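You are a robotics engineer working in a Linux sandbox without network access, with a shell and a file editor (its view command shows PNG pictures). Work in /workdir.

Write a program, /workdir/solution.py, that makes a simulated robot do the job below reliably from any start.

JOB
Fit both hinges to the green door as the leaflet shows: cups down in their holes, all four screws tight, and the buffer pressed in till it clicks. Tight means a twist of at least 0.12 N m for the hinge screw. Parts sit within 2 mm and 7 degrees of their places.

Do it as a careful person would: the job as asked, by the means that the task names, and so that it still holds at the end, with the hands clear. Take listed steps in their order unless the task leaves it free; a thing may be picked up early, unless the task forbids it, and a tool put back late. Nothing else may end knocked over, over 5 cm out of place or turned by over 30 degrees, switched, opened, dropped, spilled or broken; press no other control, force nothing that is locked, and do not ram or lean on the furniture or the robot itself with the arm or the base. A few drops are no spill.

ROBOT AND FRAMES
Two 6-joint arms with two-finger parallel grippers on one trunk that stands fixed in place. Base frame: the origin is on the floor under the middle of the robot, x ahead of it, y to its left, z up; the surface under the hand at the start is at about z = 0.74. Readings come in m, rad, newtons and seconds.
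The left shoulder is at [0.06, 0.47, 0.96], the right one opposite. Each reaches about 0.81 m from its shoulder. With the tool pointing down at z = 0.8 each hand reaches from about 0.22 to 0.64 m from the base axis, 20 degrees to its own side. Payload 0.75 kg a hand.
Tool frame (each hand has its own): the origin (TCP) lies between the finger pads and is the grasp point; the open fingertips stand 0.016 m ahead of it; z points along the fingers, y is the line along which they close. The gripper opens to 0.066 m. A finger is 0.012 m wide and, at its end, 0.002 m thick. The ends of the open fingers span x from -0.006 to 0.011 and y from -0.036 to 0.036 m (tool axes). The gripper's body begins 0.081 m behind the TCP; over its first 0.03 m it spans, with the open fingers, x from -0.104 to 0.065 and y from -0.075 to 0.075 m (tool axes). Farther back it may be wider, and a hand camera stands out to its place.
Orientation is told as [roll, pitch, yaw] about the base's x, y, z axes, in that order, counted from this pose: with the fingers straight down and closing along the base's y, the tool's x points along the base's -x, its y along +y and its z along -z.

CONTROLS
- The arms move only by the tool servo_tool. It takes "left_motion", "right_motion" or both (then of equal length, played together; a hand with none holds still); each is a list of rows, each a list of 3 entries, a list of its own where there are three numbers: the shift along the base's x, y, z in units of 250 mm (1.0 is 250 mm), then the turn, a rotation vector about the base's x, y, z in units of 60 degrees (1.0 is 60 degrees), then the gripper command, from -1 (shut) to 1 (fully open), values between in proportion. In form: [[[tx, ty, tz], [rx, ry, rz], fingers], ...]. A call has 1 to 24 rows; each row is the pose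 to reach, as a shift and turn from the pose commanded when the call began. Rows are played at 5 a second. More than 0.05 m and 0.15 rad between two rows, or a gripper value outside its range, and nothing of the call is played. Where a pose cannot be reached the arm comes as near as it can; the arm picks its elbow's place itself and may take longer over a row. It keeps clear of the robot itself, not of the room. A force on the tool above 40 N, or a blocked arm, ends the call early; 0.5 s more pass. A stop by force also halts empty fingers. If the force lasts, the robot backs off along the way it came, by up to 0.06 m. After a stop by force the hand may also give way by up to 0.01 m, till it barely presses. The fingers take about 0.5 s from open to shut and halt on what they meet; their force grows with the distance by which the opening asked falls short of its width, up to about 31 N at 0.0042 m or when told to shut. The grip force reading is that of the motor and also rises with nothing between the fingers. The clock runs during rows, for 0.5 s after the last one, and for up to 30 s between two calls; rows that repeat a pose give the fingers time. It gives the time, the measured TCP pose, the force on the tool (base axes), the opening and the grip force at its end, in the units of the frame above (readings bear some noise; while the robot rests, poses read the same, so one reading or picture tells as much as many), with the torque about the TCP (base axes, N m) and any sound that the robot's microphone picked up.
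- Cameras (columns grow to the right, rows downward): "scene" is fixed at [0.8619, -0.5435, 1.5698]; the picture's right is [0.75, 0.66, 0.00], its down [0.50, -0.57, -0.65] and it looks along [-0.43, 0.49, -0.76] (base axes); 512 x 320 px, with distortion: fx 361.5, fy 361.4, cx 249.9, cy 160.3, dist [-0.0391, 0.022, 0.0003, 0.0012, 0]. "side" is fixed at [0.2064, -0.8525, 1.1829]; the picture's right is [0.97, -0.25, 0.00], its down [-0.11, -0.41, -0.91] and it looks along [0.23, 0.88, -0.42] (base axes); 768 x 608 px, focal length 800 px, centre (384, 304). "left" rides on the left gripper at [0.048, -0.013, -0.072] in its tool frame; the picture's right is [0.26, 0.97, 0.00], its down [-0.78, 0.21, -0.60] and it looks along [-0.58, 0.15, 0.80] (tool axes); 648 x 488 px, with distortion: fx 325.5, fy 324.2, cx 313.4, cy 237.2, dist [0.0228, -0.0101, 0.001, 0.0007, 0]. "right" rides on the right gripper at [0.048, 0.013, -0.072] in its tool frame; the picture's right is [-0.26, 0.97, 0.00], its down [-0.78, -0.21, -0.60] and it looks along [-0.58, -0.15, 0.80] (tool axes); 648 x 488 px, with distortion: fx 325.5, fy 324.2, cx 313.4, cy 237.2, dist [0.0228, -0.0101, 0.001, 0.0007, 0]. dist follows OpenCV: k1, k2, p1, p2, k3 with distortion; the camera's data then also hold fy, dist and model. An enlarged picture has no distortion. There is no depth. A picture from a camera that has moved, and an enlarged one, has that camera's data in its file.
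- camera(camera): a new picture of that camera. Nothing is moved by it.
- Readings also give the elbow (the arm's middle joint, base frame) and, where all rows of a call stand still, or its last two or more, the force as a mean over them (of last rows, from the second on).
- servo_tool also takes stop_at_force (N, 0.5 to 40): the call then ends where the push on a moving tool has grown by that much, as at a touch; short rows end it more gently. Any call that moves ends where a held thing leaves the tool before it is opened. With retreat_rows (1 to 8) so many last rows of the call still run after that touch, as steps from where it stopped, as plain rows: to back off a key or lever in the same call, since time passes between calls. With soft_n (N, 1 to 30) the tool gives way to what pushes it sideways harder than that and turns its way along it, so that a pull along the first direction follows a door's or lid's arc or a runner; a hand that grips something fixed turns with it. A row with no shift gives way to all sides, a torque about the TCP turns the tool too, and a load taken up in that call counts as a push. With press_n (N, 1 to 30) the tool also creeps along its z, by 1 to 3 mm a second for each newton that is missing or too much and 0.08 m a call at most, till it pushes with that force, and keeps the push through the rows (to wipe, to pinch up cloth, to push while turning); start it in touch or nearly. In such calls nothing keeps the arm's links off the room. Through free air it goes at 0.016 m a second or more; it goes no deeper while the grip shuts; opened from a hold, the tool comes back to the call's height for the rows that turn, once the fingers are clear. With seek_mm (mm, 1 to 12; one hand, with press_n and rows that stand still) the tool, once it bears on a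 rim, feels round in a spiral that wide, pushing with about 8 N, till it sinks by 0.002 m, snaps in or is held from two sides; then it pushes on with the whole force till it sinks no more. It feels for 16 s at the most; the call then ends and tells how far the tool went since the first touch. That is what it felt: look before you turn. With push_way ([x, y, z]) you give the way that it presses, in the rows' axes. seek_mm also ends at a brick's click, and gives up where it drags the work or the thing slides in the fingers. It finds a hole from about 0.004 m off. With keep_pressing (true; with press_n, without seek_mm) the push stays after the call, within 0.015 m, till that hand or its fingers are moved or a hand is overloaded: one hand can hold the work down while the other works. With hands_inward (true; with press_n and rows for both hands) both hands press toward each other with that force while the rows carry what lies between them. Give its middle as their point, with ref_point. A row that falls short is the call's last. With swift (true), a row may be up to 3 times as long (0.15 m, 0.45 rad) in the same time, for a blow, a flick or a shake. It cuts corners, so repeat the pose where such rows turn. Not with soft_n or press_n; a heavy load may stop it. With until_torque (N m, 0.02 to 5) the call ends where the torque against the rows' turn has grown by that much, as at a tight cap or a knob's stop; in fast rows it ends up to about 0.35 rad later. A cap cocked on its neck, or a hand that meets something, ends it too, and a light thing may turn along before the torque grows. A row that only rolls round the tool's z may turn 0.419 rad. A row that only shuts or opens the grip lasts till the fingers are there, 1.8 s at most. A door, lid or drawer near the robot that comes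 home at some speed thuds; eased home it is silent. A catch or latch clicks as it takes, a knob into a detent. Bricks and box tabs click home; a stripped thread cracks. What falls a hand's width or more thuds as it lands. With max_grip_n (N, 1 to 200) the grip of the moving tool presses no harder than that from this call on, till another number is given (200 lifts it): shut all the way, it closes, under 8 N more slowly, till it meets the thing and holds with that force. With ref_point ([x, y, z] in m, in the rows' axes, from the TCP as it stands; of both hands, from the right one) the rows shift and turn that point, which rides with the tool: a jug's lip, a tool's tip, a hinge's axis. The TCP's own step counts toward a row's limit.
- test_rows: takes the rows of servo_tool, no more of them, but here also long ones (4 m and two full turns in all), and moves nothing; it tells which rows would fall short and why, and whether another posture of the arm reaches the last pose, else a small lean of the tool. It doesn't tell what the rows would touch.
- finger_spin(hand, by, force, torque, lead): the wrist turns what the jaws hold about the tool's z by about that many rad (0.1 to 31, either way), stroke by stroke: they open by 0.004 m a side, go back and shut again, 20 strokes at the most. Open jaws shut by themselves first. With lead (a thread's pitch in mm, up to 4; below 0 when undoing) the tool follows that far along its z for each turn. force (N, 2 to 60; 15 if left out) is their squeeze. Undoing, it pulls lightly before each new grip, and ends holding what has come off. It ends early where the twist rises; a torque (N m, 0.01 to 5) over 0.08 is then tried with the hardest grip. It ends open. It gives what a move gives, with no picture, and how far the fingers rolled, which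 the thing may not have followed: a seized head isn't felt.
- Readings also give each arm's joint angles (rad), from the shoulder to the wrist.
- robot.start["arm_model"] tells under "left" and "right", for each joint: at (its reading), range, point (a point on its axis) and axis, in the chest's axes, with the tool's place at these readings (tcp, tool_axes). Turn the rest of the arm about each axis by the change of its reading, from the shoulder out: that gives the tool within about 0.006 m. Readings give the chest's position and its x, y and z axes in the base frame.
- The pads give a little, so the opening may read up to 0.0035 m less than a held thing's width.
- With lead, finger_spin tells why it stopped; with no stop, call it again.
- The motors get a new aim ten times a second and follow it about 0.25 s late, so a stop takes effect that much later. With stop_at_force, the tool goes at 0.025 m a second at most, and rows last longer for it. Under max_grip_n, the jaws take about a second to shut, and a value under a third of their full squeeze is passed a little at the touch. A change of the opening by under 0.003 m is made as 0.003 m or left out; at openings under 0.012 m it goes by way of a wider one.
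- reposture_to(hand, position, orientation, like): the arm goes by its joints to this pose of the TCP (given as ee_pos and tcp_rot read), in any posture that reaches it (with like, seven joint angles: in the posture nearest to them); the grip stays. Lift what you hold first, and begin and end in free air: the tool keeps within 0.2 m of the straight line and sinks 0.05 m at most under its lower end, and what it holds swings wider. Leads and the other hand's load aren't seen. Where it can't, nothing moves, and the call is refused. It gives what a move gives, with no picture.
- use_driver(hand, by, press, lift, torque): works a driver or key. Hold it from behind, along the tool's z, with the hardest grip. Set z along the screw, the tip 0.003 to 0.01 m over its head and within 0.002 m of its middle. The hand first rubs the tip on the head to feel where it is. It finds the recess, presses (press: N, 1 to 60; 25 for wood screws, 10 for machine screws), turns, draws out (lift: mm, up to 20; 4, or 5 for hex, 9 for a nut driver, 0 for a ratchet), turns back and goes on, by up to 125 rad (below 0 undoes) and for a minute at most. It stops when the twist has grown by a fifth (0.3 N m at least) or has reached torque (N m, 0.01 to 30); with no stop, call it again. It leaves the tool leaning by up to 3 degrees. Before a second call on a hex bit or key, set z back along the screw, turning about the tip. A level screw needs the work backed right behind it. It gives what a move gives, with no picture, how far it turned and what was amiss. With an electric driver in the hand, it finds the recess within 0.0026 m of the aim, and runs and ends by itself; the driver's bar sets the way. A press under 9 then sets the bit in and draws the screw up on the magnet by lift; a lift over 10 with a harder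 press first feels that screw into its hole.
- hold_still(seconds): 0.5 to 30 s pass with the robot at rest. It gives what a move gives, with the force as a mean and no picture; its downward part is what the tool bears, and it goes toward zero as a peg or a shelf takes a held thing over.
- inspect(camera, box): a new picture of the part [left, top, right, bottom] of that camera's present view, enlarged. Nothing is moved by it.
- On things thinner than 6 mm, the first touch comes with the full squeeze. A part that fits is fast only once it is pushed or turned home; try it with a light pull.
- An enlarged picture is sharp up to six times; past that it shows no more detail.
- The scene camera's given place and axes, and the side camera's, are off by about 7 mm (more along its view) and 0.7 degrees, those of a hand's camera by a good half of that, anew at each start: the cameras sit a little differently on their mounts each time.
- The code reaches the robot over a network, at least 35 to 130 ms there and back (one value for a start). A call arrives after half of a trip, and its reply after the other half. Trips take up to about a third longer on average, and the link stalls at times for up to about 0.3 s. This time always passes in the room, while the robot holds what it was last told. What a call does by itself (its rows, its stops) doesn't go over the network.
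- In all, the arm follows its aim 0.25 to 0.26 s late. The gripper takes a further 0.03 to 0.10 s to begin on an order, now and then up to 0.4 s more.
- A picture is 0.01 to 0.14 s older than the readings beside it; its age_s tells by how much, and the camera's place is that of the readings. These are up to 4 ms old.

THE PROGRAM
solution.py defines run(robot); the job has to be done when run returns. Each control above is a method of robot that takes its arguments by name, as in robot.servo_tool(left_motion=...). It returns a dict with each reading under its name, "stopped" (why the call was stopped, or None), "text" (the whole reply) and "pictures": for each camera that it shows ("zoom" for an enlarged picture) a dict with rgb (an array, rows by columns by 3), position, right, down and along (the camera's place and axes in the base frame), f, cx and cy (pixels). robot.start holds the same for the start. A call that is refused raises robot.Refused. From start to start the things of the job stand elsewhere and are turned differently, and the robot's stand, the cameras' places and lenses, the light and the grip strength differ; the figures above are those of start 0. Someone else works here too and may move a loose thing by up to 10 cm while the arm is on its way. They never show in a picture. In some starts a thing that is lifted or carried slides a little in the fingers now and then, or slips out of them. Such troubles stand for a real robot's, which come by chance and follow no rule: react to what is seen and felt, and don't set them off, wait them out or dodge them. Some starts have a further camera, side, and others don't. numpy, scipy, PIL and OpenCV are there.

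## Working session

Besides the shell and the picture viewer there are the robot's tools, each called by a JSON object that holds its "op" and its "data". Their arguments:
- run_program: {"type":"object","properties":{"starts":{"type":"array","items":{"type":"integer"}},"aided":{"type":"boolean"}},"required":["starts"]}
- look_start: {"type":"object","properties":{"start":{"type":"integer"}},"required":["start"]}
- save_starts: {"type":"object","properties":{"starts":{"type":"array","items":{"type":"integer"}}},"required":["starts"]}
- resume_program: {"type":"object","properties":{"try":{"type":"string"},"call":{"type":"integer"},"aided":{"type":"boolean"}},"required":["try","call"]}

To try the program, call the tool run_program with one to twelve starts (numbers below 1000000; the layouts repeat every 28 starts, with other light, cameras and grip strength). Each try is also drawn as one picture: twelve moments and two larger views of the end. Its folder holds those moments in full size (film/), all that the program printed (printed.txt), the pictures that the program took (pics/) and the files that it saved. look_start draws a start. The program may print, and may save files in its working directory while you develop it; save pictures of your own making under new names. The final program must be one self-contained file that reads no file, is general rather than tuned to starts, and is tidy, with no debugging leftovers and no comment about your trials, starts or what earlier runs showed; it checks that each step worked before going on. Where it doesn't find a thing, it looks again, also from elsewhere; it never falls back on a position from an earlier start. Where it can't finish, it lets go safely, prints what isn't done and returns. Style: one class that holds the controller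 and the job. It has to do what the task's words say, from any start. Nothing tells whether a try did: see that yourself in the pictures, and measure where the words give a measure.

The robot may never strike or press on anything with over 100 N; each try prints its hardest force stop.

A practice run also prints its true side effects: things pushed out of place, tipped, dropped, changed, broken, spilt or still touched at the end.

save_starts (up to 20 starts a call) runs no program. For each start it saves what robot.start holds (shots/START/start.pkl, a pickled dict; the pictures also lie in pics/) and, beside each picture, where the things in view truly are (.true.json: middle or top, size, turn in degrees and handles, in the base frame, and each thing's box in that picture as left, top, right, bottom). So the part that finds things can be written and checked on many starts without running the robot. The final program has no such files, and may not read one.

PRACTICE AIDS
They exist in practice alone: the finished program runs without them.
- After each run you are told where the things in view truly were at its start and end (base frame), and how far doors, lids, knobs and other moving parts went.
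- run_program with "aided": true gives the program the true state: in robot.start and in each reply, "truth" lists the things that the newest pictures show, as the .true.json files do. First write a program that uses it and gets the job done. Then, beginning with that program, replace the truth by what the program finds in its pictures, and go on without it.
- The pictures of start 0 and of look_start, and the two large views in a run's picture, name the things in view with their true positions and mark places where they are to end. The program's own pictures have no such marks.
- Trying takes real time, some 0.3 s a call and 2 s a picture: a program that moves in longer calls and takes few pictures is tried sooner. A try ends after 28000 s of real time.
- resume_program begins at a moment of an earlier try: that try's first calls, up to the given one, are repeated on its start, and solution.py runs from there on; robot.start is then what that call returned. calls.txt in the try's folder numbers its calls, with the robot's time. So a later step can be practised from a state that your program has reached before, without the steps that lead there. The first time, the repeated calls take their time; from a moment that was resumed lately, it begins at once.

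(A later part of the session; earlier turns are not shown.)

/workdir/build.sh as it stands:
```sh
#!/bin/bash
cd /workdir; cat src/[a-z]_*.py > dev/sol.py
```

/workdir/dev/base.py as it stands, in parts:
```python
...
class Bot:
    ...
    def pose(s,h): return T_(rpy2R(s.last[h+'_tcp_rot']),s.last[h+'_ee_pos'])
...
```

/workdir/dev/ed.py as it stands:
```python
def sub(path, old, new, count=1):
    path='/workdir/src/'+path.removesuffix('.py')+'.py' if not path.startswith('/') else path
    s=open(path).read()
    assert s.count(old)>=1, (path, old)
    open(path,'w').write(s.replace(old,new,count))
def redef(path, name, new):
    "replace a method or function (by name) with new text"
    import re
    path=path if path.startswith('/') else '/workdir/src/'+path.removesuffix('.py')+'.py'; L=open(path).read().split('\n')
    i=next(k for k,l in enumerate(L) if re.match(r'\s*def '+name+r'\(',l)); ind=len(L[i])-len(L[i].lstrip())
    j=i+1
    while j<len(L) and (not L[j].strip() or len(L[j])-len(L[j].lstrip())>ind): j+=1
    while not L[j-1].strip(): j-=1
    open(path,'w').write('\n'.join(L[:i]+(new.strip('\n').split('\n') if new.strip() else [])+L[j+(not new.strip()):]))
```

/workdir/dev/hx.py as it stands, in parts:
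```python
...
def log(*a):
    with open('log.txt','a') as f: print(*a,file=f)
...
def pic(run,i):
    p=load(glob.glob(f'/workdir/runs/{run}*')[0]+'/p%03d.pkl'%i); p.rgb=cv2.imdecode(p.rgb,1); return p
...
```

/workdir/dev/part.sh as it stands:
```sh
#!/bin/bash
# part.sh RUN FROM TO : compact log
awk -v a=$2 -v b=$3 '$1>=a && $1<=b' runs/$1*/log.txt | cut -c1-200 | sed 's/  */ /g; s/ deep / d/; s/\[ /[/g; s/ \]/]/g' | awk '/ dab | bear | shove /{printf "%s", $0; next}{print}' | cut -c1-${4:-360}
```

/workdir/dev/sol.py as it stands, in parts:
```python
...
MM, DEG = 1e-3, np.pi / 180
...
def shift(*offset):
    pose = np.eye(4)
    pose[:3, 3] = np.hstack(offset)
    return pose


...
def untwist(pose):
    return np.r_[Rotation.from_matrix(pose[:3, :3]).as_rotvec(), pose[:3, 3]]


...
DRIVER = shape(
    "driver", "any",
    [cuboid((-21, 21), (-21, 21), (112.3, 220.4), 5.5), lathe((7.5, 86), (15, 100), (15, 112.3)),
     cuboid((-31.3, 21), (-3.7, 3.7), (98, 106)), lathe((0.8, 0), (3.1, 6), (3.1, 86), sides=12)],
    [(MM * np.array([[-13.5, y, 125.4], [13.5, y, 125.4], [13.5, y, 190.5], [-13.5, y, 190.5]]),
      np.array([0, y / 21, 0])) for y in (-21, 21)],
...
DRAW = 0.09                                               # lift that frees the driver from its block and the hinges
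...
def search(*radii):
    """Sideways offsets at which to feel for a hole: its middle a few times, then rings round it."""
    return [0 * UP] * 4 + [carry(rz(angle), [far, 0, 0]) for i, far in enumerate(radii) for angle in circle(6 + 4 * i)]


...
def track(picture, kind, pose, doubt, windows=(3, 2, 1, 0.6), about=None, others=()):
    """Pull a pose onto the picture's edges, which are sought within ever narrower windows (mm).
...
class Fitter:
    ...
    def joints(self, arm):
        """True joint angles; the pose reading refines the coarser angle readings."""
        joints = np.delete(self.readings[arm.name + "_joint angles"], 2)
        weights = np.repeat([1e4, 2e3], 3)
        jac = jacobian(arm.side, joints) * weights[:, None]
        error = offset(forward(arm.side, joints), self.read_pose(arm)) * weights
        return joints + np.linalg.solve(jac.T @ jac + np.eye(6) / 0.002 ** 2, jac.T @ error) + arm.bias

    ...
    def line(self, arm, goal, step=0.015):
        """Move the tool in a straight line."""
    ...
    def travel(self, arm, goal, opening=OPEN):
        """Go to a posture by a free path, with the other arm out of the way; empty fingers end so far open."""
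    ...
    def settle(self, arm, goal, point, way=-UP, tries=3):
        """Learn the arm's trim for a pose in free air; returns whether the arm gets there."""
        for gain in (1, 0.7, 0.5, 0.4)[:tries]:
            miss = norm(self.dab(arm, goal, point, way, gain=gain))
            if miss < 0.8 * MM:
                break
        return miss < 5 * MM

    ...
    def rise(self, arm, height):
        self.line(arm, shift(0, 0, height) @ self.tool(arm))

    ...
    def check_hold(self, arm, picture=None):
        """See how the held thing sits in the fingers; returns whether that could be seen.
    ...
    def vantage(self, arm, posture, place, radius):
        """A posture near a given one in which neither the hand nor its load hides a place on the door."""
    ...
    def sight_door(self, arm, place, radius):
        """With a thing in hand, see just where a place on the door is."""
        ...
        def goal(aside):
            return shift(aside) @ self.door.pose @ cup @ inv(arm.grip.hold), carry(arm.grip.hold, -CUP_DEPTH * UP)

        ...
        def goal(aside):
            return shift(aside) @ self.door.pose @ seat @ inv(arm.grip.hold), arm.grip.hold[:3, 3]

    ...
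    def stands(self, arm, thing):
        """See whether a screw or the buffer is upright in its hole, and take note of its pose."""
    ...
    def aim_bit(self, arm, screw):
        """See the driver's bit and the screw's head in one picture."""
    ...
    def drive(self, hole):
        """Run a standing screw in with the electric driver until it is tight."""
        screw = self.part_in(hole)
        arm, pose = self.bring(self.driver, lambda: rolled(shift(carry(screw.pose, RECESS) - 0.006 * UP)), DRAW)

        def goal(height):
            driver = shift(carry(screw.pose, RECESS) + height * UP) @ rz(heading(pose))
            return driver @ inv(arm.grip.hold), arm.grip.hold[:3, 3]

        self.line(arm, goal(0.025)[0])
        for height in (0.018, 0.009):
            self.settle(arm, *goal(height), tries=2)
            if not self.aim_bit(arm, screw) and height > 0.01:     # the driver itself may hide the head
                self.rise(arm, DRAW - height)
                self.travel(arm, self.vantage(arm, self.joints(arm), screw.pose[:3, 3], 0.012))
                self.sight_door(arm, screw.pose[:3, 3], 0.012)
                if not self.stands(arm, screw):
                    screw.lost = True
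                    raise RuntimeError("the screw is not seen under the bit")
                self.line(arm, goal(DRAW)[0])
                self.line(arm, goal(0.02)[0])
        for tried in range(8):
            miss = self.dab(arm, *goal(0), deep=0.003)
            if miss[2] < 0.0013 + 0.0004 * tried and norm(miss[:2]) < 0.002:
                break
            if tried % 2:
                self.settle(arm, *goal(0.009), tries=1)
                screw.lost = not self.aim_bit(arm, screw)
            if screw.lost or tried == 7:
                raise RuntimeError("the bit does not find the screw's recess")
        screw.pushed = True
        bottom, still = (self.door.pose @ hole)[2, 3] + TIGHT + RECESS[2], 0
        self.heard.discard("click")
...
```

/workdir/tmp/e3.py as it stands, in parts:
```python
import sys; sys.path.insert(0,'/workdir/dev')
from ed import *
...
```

View /workdir/tmp/a.png

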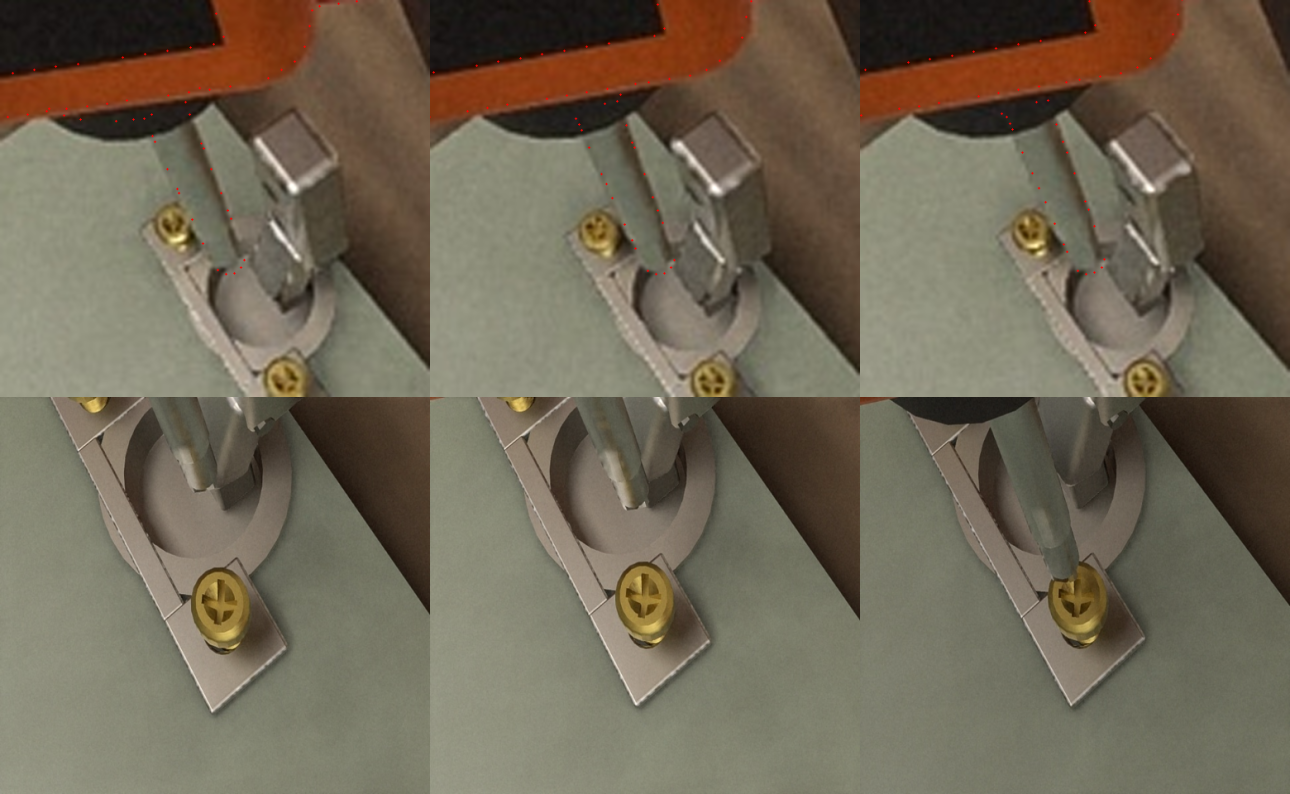

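```bash
cd /workdir; cat > dev/t48.py <<'EOF'
import re,glob,sys
import numpy as np
ok=[];bad=[]
for f in sorted(sum([glob.glob(f'runs/{r}*/log.txt') for r in sys.argv[1:]],[])):
    L=open(f,errors='ignore').read().split('\n')
    for i,l in enumerate(L):
        m=re.search(r'bear 14 sank (\S+)',l)
        d=re.search(r'dab \[(.*?)\] deep 0.003',L[i-1])
        if m and d:
            nxt=next((x for x in L[i:] if 'STEP' in x or 'FAIL' in x or 'END' in x),'')
            v=[np.array(d[1].split(),float)[2],float(m[1])]
            (bad if 'FAIL' in nxt else ok).append(v)
            if 'FAIL' in nxt: print(f[5:18],l.split()[0],v,nxt[:50])
ok=np.array(ok); print(len(ok),np.percentile(ok,[0,2,10,50,90,98,100],axis=0).round(1).T)
EOF
python dev/t48.py 058 059 06; python - <<'EOF'
import sys; sys.path.insert(0,'dev')
from hx import *
for i in (94,106,97):
    p=pic('069_start314',i); n,T=p.over[-1]; W=np.array([4,3,2,1.3,.8,.6])*2
    about=T@shift(0,0,.15)@(inv(T)@p.tool*np.r_[1,1,1,0]+np.diag([0,0,0,1]))
    o=[]
    for far in (-12,-8,-4,0,4,8,12):
        f=track(p,DRIVER,T@shift(0,0,far*MM),[0.02,0.05,0.02,0.002,0.0005,0.002],W,about); x=untwist(inv(T)@f.pose)
        o.append('%d: %.2f z%.1f'%(far,f.score,x[5]*1e3))
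    print(i,o)
EOF
```

```text
060_start102/ 446 [np.float64(-1.3), 0.9] 456 FAIL the screw has not gone down | 
060_start157/ 440 [np.float64(-2.5), 1.3] 453 FAIL the screw has not gone down | 
060_start157/ 491 [np.float64(0.5), 1.5] 502 FAIL the screw has not gone down | 
060_start90/l 559 [np.float64(-1.5), 11.1] 566 FAIL the screw has not gone down | 
061_start103/ 514 [np.float64(-2.4), 8.7] 521 FAIL the screw has not gone down | 
061_start165/ 522 [np.float64(-0.8), 0.3] 533 FAIL the screw has not gone down | 
061_start165/ 625 [np.float64(-0.5), 1.8] 633 FAIL the right arm was stopped: stopped in row
062_start159/ 581 [np.float64(4.6), 10.5] 592 FAIL the screw has not gone down | 
062_start174/ 899 [np.float64(3.2), 5.6] 909 FAIL the screw has not gone down | 
065_start227/ 482 [np.float64(-1.9), 0.9] 487 FAIL the screw has not gone down | 
065_start233/ 643 [np.float64(-2.3), 0.3] 651 FAIL the screw has not gone down | 
065_start233/ 688 [np.float64(0.7), 4.6] 695 FAIL the screw has not gone down | 
066_start270/ 985 [np.float64(-0.2), 2.1] 990 FAIL the screw has not gone down | 
067_start298/ 951 [np.float64(-1.1), 12.2] 957 FAIL the screw has not gone down | 
069_start314/ 416 [np.float64(-3.1), 3.3] 422 FAIL the screw has not gone down | 
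069_start314/ 473 [np.float64(-3.3), 6.7] 478 FAIL the screw has not gone down | 
069_start314/ 530 [np.float64(-4.0), 4.4] 535 FAIL the screw has not gone down | 
069_start316/ 649 [np.float64(-0.8), 1.0] 654 FAIL the screw has not gone down | 
139 [[-3.8 -3.3 -2.5 -1.3  0.1  0.9  2.8]
 [ 0.   0.2  0.4  1.3  2.5  3.2  3.4]]
94 ['-12: 0.62 z-11.3', '-8: 0.70 z-4.6', '-4: 0.69 z-4.4', '0: 0.69 z-4.3', '4: 0.53 z3.0', '8: 0.44 z5.2', '12: 0.43 z10.0']
106 ['-12: 0.52 z-8.0', '-8: 0.52 z-6.6', '-4: 0.66 z-0.1', '0: 0.69 z-0.0', '4: 0.72 z0.1', '8: 0.52 z7.8', '12: 0.63 z9.8']
97 ['-12: 0.50 z-12.3', '-8: 0.64 z-7.2', '-4: 0.79 z-0.6', '0: 0.80 z-0.3', '4: 0.80 z0.1', '8: 0.66 z7.3', '12: 0.46 z9.9']
```

```bash
cd /workdir; for r in 064 065 066 067 069; do echo $r $(ls -d runs/$r* | wc -l) $(cat runs/$r*/log.txt | grep -c SHORT); done; grep -h -B2 -A2 SHORT runs/069*/log.txt | sed 's/  */ /g; s/out of reach, approached as far as the arm can//; s/the arm can.t take that pose from this posture//' | cut -c1-260; dev/part.sh 069_start328 140 175 | grep -v " door " | cut -c1-250 | tail -22;  dev/part.sh 069_start328 700 745 | grep -v " door " | cut -c1-200
```

```text
064 6 7
065 9 6
066 6 8
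067 6 8
069 6 4
276 FAIL the screw left the fingers | ('stopped in row 3 (right hand): the held thing left the tool; the commanded pose is now the measured one', 0.066, 0.0)
277 STEP set screw 3 stand t=753 real=887
278 SHORT ["right hand : row 10 (row 10: ; short by 0.017 m and 0.087 rad)"] [ 1.06 0.86 1.11 1.5 -0.02 1.64]
279 take_aim False
282 examine screw [424. 100. 761.] True 0.75
--
176 shut w 17.1
178 hold True 0.62 w 17.1 [ 0.2 -0.4 0.3] [1. 0.4 0.9] pic 39
179 SHORT ["right hand : row 16 (row 16: ; short by 0.017 m and 0.087 rad)"] [ 0.9 0.74 1.43 1.75 -0.03 1.37]
180 take_aim False
182 hold True 0.62 w 17.1 [ 0.6 -0.3 0.4] [0.9 0.5 1.1] pic 40
--
403 pull -20 [ 8.3 7.5 23.8 22.7 -36.6 -1.7] F [0.8, 1.8, -5.6] [-0.01, -0.01, -0.06]
404 STEP tighten screw 3 drive t=983 real=1245
405 SHORT ["right hand : row 16 (row 16: ; short by 0.003 m and 0.017 rad)"] [ 0.92 0.74 1.15 -1.95 0.04 -1.19]
406 take_aim False
408 hold True 0.00 w 41.6 [-2.3 1.5 0.2] [-0.5 0.7 -2.5] pic 94
--
258 shut w 17.1
260 hold True 0.66 w 17.1 [-0.2 0.3 0. ] [-0.8 -0.2 -0.4] pic 53
261 SHORT ["left hand : row 18 (row 18: ; short by 0.007 m and 0.035 rad)"] [0.55 0.64 1.55 1.71 0.06 1.43]
262 take_aim False
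264 hold True 0.66 w 17.1 [-0.5 0.3 0.1] [-1. -0.2 0. ] pic 54
142 hold True 0.76 w 14.0 [-0.4 5. -0.3] [-4.1 -0.1 -2.9] pic 34
144 dab [1. 1.8 2.6] d0 145 dab [-0.4 -0.9 2.8] d0 146 dab [1.2 -2.1 2.6] d0 147 dab [4. 5.5 4.2] d0.007 148 hold True 0.76 w 14.3 [-0.2 -0.1 -0.1] [-4.5 -0.2 -3.3] pic 35
150 dab [-0.9 -3.8 1.3] d0 151 dab [-0.6 0.9 1.] d0 152 dab [-0. 0.5 0.5] d0 153 dab [3.4 5.7 2.4] d0.007 154 press_on 8.0
155 hold True 0.76 w 14.3 [0.3 -14.6 1.1] [-4.8 -0.5 -3.2] pic 36
157 dab [-1.8 -0.2 -2.1] d0 158 dab [-2.2 -0.2 -1.9] d0 159 dab [-0.8 -2.1 -2.5] d0 160 dab [1.6 1.9 0.7] d0.007 161 press_on 8.0
162 hold True 0.76 w 14.3 [0.5 -17.1 0.9] [-2.9 -0.3 -7.2] pic 37
166 hold True 0.76 w 14.0 [0.4 -17.7 0.2] [-2.9 -0.1 -7.3] pic 38
168 dab [0.8 1.4 0.3] d0 169 dab [1.5 2.9 8.] d0.003 173 refine hinge True 0.76 moved 7 axis 1 spin -6 pic 39
173 set down
173 FAIL the cup does not find its hole | 
174 STEP fit hinge 1 fit_hinge t=431 real=519
174 grip hinge right fine z [0. 0.82 -0.57] x [-0. 0.6 0.8] q [1.2 0.6 1.6 1.8 -0.7 1.9]
701 dab [-3.2 4.1 -0.3] d0 702 dab [1.7 -1.2 -1.4] d0 703 aim True bit 0.00 screw 0.63 [1.5 0.8 16.5] pic 164
704 dab [1. -1.8 0.8] d0 705 dab [-1.9 0.3 -1.9] d0 706 aim True bit 0.00 screw 0.63 [-1.4 0.3 7.4] pic 165
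707 dab [-2.4 2.8 0.1] d0.003 708 dab [1.6 -0.4 -0.7] d0.003 709 bear 14 sank 2.3 [-1.9 -0.3 -3.] F [0.2, 0.0, 2.9] 0.04710 bear 18 sank 1.7 [-1.6 -0. -4.7] F [0.9, 1.6, 5.7] 0.02711 bear 22 sank 3.1 
716 STEP put the driver back stow_driver t=1573 real=2213
719 hold True 0.00 w 41.6 [1.2 7.2 -0.3] [-1.5 -0.6 -1.5] pic 166
721 dab [-3.5 1. -5.2] d0 722 dab [0.5 -0.6 0.9] d0 723 dab [-2.4 1.6 -7.5] d0.008 729 refine driver True 0.00 moved 4 axis 2 spin -1 pic 168
729 STEP set the buffer stand t=1598 real=2254
729 FAIL no grip brings the buffer to its place | 
730 STEP set the buffer stand t=1602 real=2259
733 examine buffer [518. -416. 744.] True 0.83
733 grip buffer right rough z [0.94 0. 0.34] x [-0.3 0. 0.9] q [0.1 0.9 1.1 0.1 1.4 0.2]
737 refine buffer True 0.83 moved 1 axis 2 spin 0 pic 170
739 dab [-3.4 0.6 -0.7] d0 740 dab [0.5 0.4 -0.2] d0 741 dab [-0.1 2.5 -1.9] d0.002 742 dab [0.6 -2. -0.4] d0.002 743 dab [-2.2 -0.2 -3.2] d0.002 744 dab [1.6 0.3 -1.6] d0.002 745 shut w 15.0
```

```bash
cd /workdir; cat > tmp/e4.py <<'EOF'
import sys; sys.path.insert(0,'/workdir/dev')
from ed import *
sub('g_job','''        self.line(arm, goal(0.025)[0])
        for height in (0.018, 0.009):
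            self.settle(arm, *goal(height), tries=2)
            if not self.aim_bit(arm, screw) and height > 0.01:     # the driver itself may hide the head
                self.rise(arm, DRAW - height)
                self.travel(arm, self.vantage(arm, self.joints(arm), screw.pose[:3, 3], 0.012))
                self.sight_door(arm, screw.pose[:3, 3], 0.012)
                if not self.stands(arm, screw):
                    screw.lost = True
                    raise RuntimeError("the screw is not seen under the bit")
                self.line(arm, goal(DRAW)[0])
                self.line(arm, goal(0.02)[0])
        for tried in range(8):
''','''        self.line(arm, goal(0.025)[0])
        self.settle(arm, *goal(0.018), tries=2)
        self.check_hold(arm)
        if not self.aim_bit(arm, screw):                  # the driver itself may hide the head
            self.rise(arm, DRAW - 0.018)
            self.travel(arm, self.vantage(arm, self.joints(arm), screw.pose[:3, 3], 0.012))
            self.sight_door(arm, screw.pose[:3, 3], 0.012)
            if not self.stands(arm, screw):
                screw.lost = True
                raise RuntimeError("the screw is not seen under the bit")
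            self.line(arm, goal(DRAW)[0])
            self.line(arm, goal(0.02)[0])
        self.settle(arm, *goal(0.009), tries=2)
        self.aim_bit(arm, screw)
        for tried in range(8):
''')
EOF
python tmp/e4.py && ./build.sh; awk 'length>120' dev/sol.py; python dev/astdiff.py versions/v2.py dev/sol.py; cp dev/sol.py solution.py; cp dev/sol.py versions/v3.py; python -c "import solution"
```

```text
['C.drive']
unused ['__init__']
```

{"op": "run_program", "data": {"starts": [1030,1031,1032,1033,1034,1035]}}

```text
start 1030: the program ran to its end; ended at 1594 s after 685 calls; force stops 0; side effects: none; picture: runs/070_start1030/film.png
truly, at the start (base frame, m): concealed hinge middle [0.431, 0.338, 0.763], turned 53.0 degrees; concealed hinge middle [0.64, 0.192, 0.783], turned -166.0 degrees; hinge screw middle [0.492, -0.579, 0.744], turned -102.0 degrees; hinge screw middle [0.374, -0.535, 0.744], turned 50.0 degrees; hinge screw middle [0.412, -0.32, 0.744], turned 75.0 degrees; hinge screw middle [0.556, -0.345, 0.744], turned 60.0 degrees; door buffer middle [0.35, -0.376, 0.748], turned 60.0 degrees; screw block middle [0.445, -0.4, 0.749], turned -90.0 degrees; electric cross screwdriver middle [0.638, -0.385, 0.899], turned -73.0 degrees; wall unit door middle [0.505, -0.1, 0.749], turned -90.0 degrees; way bar (green end pushed in: it drives in; red: o middle [0.634, -0.386, 0.848], slid to 0.005 (shut -0.005, open 0.005); cross screwdriver middle [0.663, -0.465, 0.841], turned -73.0 degrees; electric cross screwdriver shaft middle [0.639, -0.384, 0.795], turned to -0.0 degrees (shut 0.0, open 360.0); tool block middle [0.651, -0.425, 0.775], turned -73.0 degrees; hinge block middle [0.485, 0.224, 0.749], turned -88.0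 degrees
truly, at the end (base frame, m): concealed hinge middle [0.586, 0.046, 0.789], turned -88.0 degrees; concealed hinge middle [0.595, -0.184, 0.789], turned -88.0 degrees; hinge screw middle [0.582, -0.16, 0.755], turned 64.0 degrees; hinge screw middle [0.573, 0.07, 0.755], turned 66.0 degrees; hinge screw middle [0.584, -0.208, 0.755], turned 116.0 degrees; hinge screw middle [0.575, 0.022, 0.755], turned 89.0 degrees; door buffer middle [0.375, -0.077, 0.758], turned -109.0 degrees; screw block middle [0.445, -0.4, 0.749], turned -90.0 degrees; electric cross screwdriver middle [0.638, -0.382, 0.899], turned -66.0 degrees
truly, parts that move: way bar (green end pushed in: it drives in; red: o slides from -5 (shut) to 5 (open) mm: 5 at the start, 5 to 5 on the way, 5 at the end; electric cross screwdriver shaft turns from 0 (shut) to 360 (open) degrees: -0 at the start, -9536.4 to -0 on the way, -9536.4 at the end
0 s: find the parts and the tools
246 s: draw the door within reach
306 s: fit hinge 1
455 s: fit hinge 2
662 s: set screw 3
811 s: set screw 1
876 s: set screw 4
997 s: set screw 2
1138 s: tighten screw 1
1207 s: tighten screw 2
1239 s: tighten screw 3
1272 s: tighten screw 4
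  trouble: the screw has not gone down
1325 s: see whether a screw is in its hole
1358 s: tighten screw 4
  trouble: the driver left the fingers
1383 s: tighten screw 4
1459 s: put the driver back
1492 s: set the buffer
1547 s: press the buffer in
The hinges, their screws and the buffer are fitted.

start 1031: the program ran to its end; ended at 1458 s after 637 calls; force stops 0; side effects: none; picture: runs/070_start1031/film.png
truly, at the start (base frame, m): concealed hinge middle [0.476, 0.471, 0.783], turned 99.0 degrees; concealed hinge middle [0.634, 0.47, 0.783], turned 108.0 degrees; hinge screw middle [0.338, -0.116, 0.744], turned -156.0 degrees; hinge screw middle [0.352, 0.114, 0.744], turned 63.0 degrees; hinge screw middle [0.391, -0.359, 0.744], turned -120.0 degrees; hinge screw middle [0.55, -0.195, 0.744], turned 128.0 degrees; door buffer middle [0.417, -0.176, 0.748], turned 44.0 degrees; screw block middle [0.445, -0.25, 0.749], turned -90.0 degrees; wall unit door middle [0.505, 0.05, 0.749], turned -90.0 degrees; hinge block middle [0.515, 0.36, 0.749], turned -90.0 degrees; cross screwdriver middle [0.734, -0.307, 0.841], turned -114.0 degrees; electric cross screwdriver middle [0.767, -0.23, 0.899], turned -114.0 degrees; way bar (green end pushed in: it drives in; red: o middle [0.763, -0.228, 0.848], slid to 0.005 (shut -0.005, open 0.005); tool block middle [0.751, -0.269, 0.775], turned -114.0 degrees; electric cross screwdriver shaft middle [0.768, -0.23, 0.795], turned to -0.0 degrees (shut 0.0, open 360.0)
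truly, at the end (base frame, m): concealed hinge middle [0.615, 0.164, 0.789], turned -88.0 degrees; concealed hinge middle [0.614, -0.066, 0.789], turned -90.0 degrees; hinge screw middle [0.602, 0.188, 0.755], turned -11.0 degrees; hinge screw middle [0.602, 0.14, 0.755], turned 72.0 degrees; hinge screw middle [0.602, -0.042, 0.755], turned 62.0 degrees; door buffer middle [0.399, 0.049, 0.758], turned -44.0 degrees; screw block middle [0.445, -0.25, 0.749], turned -90.0 degrees; hinge block middle [0.515, 0.36, 0.749], turned -90.0 degrees
truly, parts that move: way bar (green end pushed in: it drives in; red: o slides from -5 (shut) to 5 (open) mm: 5 at the start, 5 to 5 on the way, 5 at the end; electric cross screwdriver shaft turns from 0 (shut) to 360 (open) degrees: -0 at the start, -11012.3 to 0.4 on the way, -11011.9 at the end
0 s: find the parts and the tools
236 s: fit hinge 1
  trouble: the hinge left the fingers
322 s: fit hinge 1
470 s: fit hinge 2
586 s: set screw 3
686 s: set screw 1
755 s: set screw 4
836 s: set screw 2
904 s: tighten screw 1
993 s: tighten screw 2
  trouble: the screw has not gone down
1028 s: see whether a screw is in its hole
1055 s: tighten screw 2
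1114 s: tighten screw 3
1201 s: tighten screw 4
1235 s: put the driver back
1313 s: set the buffer
1418 s: press the buffer in
The hinges, their screws and the buffer are fitted.

start 1032: the program ran to its end; ended at 1502 s after 632 calls; force stops 0; side effects: none; picture: runs/070_start1032/film.png
truly, at the start (base frame, m): concealed hinge middle [0.682, 0.311, 0.783], turned 100.0 degrees; concealed hinge middle [0.38, 0.41, 0.762], turned -2.0 degrees; hinge screw middle [0.392, -0.414, 0.744], turned -137.0 degrees; hinge screw middle [0.546, -0.449, 0.744], turned -136.0 degrees; hinge screw middle [0.573, -0.229, 0.744], turned -149.0 degrees; hinge screw middle [0.333, -0.17, 0.744], turned 149.0 degrees; door buffer middle [0.354, -0.393, 0.748], turned 47.0 degrees; wall unit door middle [0.505, 0.0, 0.749], turned -90.0 degrees; screw block middle [0.445, -0.3, 0.749], turned -90.0 degrees; electric cross screwdriver middle [0.69, -0.25, 0.899], turned -90.0 degrees; way bar (green end pushed in: it drives in; red: o middle [0.686, -0.25, 0.848], slid to 0.005 (shut -0.005, open 0.005); cross screwdriver middle [0.692, -0.333, 0.841], turned -90.0 degrees; electric cross screwdriver shaft middle [0.691, -0.25, 0.795], turned to -0.0 degrees (shut 0.0, open 360.0); tool block middle [0.692, -0.292, 0.775], turned -90.0 degrees; hinge block middle [0.513, 0.346, 0.749], turned -96.0 degrees
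truly, at the end (base frame, m): concealed hinge middle [0.611, -0.122, 0.789], turned -90.0 degrees; concealed hinge middle [0.615, 0.108, 0.789], turned -89.0 degrees; hinge screw middle [0.599, -0.098, 0.755], turned 53.0 degrees; hinge screw middle [0.603, 0.132, 0.755], turned 46.0 degrees; hinge screw middle [0.602, 0.084, 0.755], turned 47.0 degrees; hinge screw middle [0.599, -0.146, 0.755], turned 92.0 degrees; door buffer middle [0.398, -0.004, 0.758], turned -89.0 degrees; screw block middle [0.445, -0.3, 0.749], turned -90.0 degrees; hinge block middle [0.513, 0.346, 0.749], turned -96.0 degrees
truly, parts that move: way bar (green end pushed in: it drives in; red: o slides from -5 (shut) to 5 (open) mm: 5 at the start, 5 to 5 on the way, 5 at the end; electric cross screwdriver shaft turns from 0 (shut) to 360 (open) degrees: -0 at the start, -7896.8 to -0 on the way, -7896.8 at the end
0 s: find the parts and the tools
272 s: fit hinge 1
394 s: fit hinge 2
609 s: set screw 3
754 s: set screw 1
851 s: set screw 4
1000 s: set screw 2
1072 s: tighten screw 1
1149 s: tighten screw 2
1184 s: tighten screw 3
1276 s: tighten screw 4
1309 s: put the driver back
1390 s: set the buffer
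1459 s: press the buffer in
The hinges, their screws and the buffer are fitted.

start 1033: the program ran to its end; ended at 1518 s after 665 calls; force stops 0; side effects: none; picture: runs/070_start1033/film.png
truly, at the start (base frame, m): concealed hinge middle [0.627, 0.333, 0.783], turned 21.0 degrees; concealed hinge middle [0.697, 0.192, 0.783], turned 60.0 degrees; hinge screw middle [0.601, -0.469, 0.744], turned 30.0 degrees; hinge screw middle [0.643, -0.358, 0.744], turned -99.0 degrees; hinge screw middle [0.542, -0.542, 0.744], turned 143.0 degrees; hinge screw middle [0.586, -0.418, 0.744], turned -118.0 degrees; door buffer middle [0.399, -0.331, 0.748], turned -159.0 degrees; screw block middle [0.495, -0.4, 0.749], turned -90.0 degrees; wall unit door middle [0.555, -0.1, 0.749], turned -90.0 degrees; cross screwdriver middle [0.746, -0.445, 0.841], turned -100.0 degrees; electric cross screwdriver middle [0.76, -0.362, 0.899], turned -100.0 degrees; way bar (green end pushed in: it drives in; red: o middle [0.755, -0.362, 0.848], slid to 0.005 (shut -0.005, open 0.005); hinge block middle [0.565, 0.21, 0.749], turned -90.0 degrees; electric cross screwdriver shaft middle [0.76, -0.363, 0.795], turned to -0.0 degrees (shut 0.0, open 360.0); tool block middle [0.753, -0.405, 0.775], turned -100.0 degrees
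truly, at the end (base frame, m): concealed hinge middle [0.653, 0.006, 0.789], turned -91.0 degrees; concealed hinge middle [0.647, -0.224, 0.789], turned -92.0 degrees; hinge screw middle [0.642, 0.03, 0.755], turned 28.0 degrees; hinge screw middle [0.64, -0.018, 0.755], turned 119.0 degrees; hinge screw middle [0.635, -0.199, 0.755], turned 49.0 degrees; hinge screw middle [0.634, -0.247, 0.755], turned 151.0 degrees; door buffer middle [0.435, -0.103, 0.758], turned -137.0 degrees; screw block middle [0.495, -0.4, 0.749], turned -90.0 degrees
truly, parts that move: way bar (green end pushed in: it drives in; red: o slides from -5 (shut) to 5 (open) mm: 5 at the start, 5 to 5 on the way, 5 at the end; electric cross screwdriver shaft turns from 0 (shut) to 360 (open) degrees: -0 at the start, -7926.1 to 1.4 on the way, -7926.1 at the end
0 s: find the parts and the tools
258 s: draw the door within reach
317 s: draw the door within reach
375 s: fit hinge 1
615 s: fit hinge 2
717 s: set screw 3
826 s: set screw 1
942 s: set screw 4
1062 s: set screw 2
1170 s: tighten screw 1
1242 s: tighten screw 2
1273 s: tighten screw 3
1312 s: tighten screw 4
1344 s: put the driver back
1368 s: shift the door back
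1431 s: set the buffer
1484 s: press the buffer in
The hinges, their screws and the buffer are fitted.

start 1034: the program ran to its end; ended at 1509 s after 679 calls; force stops 0; side effects: none; picture: runs/070_start1034/film.png
truly, at the start (base frame, m): concealed hinge middle [0.42, 0.518, 0.762], turned 27.0 degrees; concealed hinge middle [0.666, 0.317, 0.783], turned 47.0 degrees; hinge screw middle [0.437, -0.175, 0.744], turned 180.0 degrees; hinge screw middle [0.443, -0.329, 0.744], turned -163.0 degrees; hinge screw middle [0.541, -0.18, 0.744], turned 146.0 degrees; hinge screw middle [0.344, -0.057, 0.744], turned -138.0 degrees; door buffer middle [0.351, 0.03, 0.748], turned -179.0 degrees; screw block middle [0.445, -0.25, 0.749], turned -90.0 degrees; electric cross screwdriver middle [0.627, -0.263, 0.899], turned -68.0 degrees; wall unit door middle [0.505, 0.05, 0.749], turned -90.0 degrees; way bar (green end pushed in: it drives in; red: o middle [0.622, -0.264, 0.848], slid to 0.005 (shut -0.005, open 0.005); electric cross screwdriver shaft middle [0.627, -0.262, 0.795], turned to -0.0 degrees (shut 0.0, open 360.0); hinge block middle [0.496, 0.377, 0.749], turned -86.0 degrees; cross screwdriver middle [0.659, -0.34, 0.841], turned -68.0 degrees; tool block middle [0.644, -0.302, 0.775], turned -68.0 degrees
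truly, at the end (base frame, m): concealed hinge middle [0.621, 0.163, 0.789], turned -90.0 degrees; concealed hinge middle [0.62, -0.067, 0.789], turned -90.0 degrees; hinge screw middle [0.608, -0.091, 0.755], turned 101.0 degrees; hinge screw middle [0.608, -0.043, 0.755], turned 71.0 degrees; hinge screw middle [0.608, 0.139, 0.755], turned 70.0 degrees; hinge screw middle [0.608, 0.187, 0.755], turned 74.0 degrees; door buffer middle [0.405, 0.048, 0.758], turned 51.0 degrees; hinge block middle [0.496, 0.377, 0.749], turned -86.0 degrees; screw block middle [0.445, -0.25, 0.749], turned -90.0 degrees
truly, parts that move: way bar (green end pushed in: it drives in; red: o slides from -5 (shut) to 5 (open) mm: 5 at the start, 5 to 5 on the way, 5 at the end; electric cross screwdriver shaft turns from 0 (shut) to 360 (open) degrees: -0 at the start, -7890.5 to 0.1 on the way, -7890.5 at the end
0 s: find the parts and the tools
224 s: fit hinge 1
336 s: fit hinge 2
  trouble: the hinge left the fingers
439 s: fit hinge 2
577 s: set screw 3
705 s: set screw 1
807 s: set screw 4
921 s: set screw 2
1024 s: tighten screw 1
1095 s: tighten screw 2
1126 s: tighten screw 3
1208 s: tighten screw 4
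1239 s: put the driver back
1323 s: set the buffer
1475 s: press the buffer in
The hinges, their screws and the buffer are fitted.

start 1035: the program ran to its end; ended at 1275 s after 572 calls; force stops 0; side effects: none; picture: runs/070_start1035/film.png
truly, at the start (base frame, m): concealed hinge middle [0.462, 0.446, 0.783], turned -120.0 degrees; concealed hinge middle [0.561, 0.472, 0.783], turned -172.0 degrees; hinge screw middle [0.365, -0.182, 0.744], turned -52.0 degrees; hinge screw middle [0.598, -0.228, 0.744], turned -122.0 degrees; hinge screw middle [0.345, -0.132, 0.744], turned -150.0 degrees; hinge screw middle [0.606, -0.181, 0.744], turned -121.0 degrees; door buffer middle [0.534, -0.335, 0.748], turned 109.0 degrees; screw block middle [0.445, -0.25, 0.749], turned -90.0 degrees; wall unit door middle [0.505, 0.05, 0.749], turned -90.0 degrees; electric cross screwdriver middle [0.687, -0.252, 0.899], turned -73.0 degrees; way bar (green end pushed in: it drives in; red: o middle [0.682, -0.253, 0.848], slid to 0.005 (shut -0.005, open 0.005); hinge block middle [0.515, 0.36, 0.749], turned -90.0 degrees; cross screwdriver middle [0.712, -0.332, 0.841], turned -73.0 degrees; electric cross screwdriver shaft middle [0.687, -0.252, 0.795], turned to -0.0 degrees (shut 0.0, open 360.0); tool block middle [0.7, -0.292, 0.775], turned -73.0 degrees
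truly, at the end (base frame, m): concealed hinge middle [0.615, -0.065, 0.789], turned -91.0 degrees; concealed hinge middle [0.617, 0.165, 0.789], turned -88.0 degrees; hinge screw middle [0.603, -0.041, 0.755], turned 54.0 degrees; hinge screw middle [0.603, -0.089, 0.755], turned 146.0 degrees; hinge screw middle [0.604, 0.189, 0.755], turned 17.0 degrees; hinge screw middle [0.604, 0.141, 0.755], turned 93.0 degrees; door buffer middle [0.401, 0.051, 0.758], turned -69.0 degrees; screw block middle [0.445, -0.25, 0.749], turned -90.0 degrees; hinge block middle [0.515, 0.36, 0.749], turned -90.0 degrees
truly, parts that move: way bar (green end pushed in: it drives in; red: o slides from -5 (shut) to 5 (open) mm: 5 at the start, 5 to 5 on the way, 5 at the end; electric cross screwdriver shaft turns from 0 (shut) to 360 (open) degrees: -0 at the start, -7833.7 to 0.9 on the way, -7833.5 at the end
0 s: find the parts and the tools
244 s: fit hinge 1
366 s: fit hinge 2
440 s: set screw 3
551 s: set screw 1
684 s: set screw 4
754 s: set screw 2
861 s: tighten screw 1
938 s: tighten screw 2
969 s: tighten screw 3
1059 s: tighten screw 4
1091 s: put the driver back
1170 s: set the buffer
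1232 s: press the buffer in
The hinges, their screws and the buffer are fitted.
```

```bash
cd /workdir; cmp solution.py versions/v3.py && echo same; ls runs | tail -12; ls runs/070_start1031
```

```text
same
069_start1021
069_start1023
069_start310
069_start314
069_start316
069_start328
070_start1030
070_start1031
070_start1032
070_start1033
070_start1034
070_start1035
calls.txt
film
film.png
pics
printed.txt
solution.py
```

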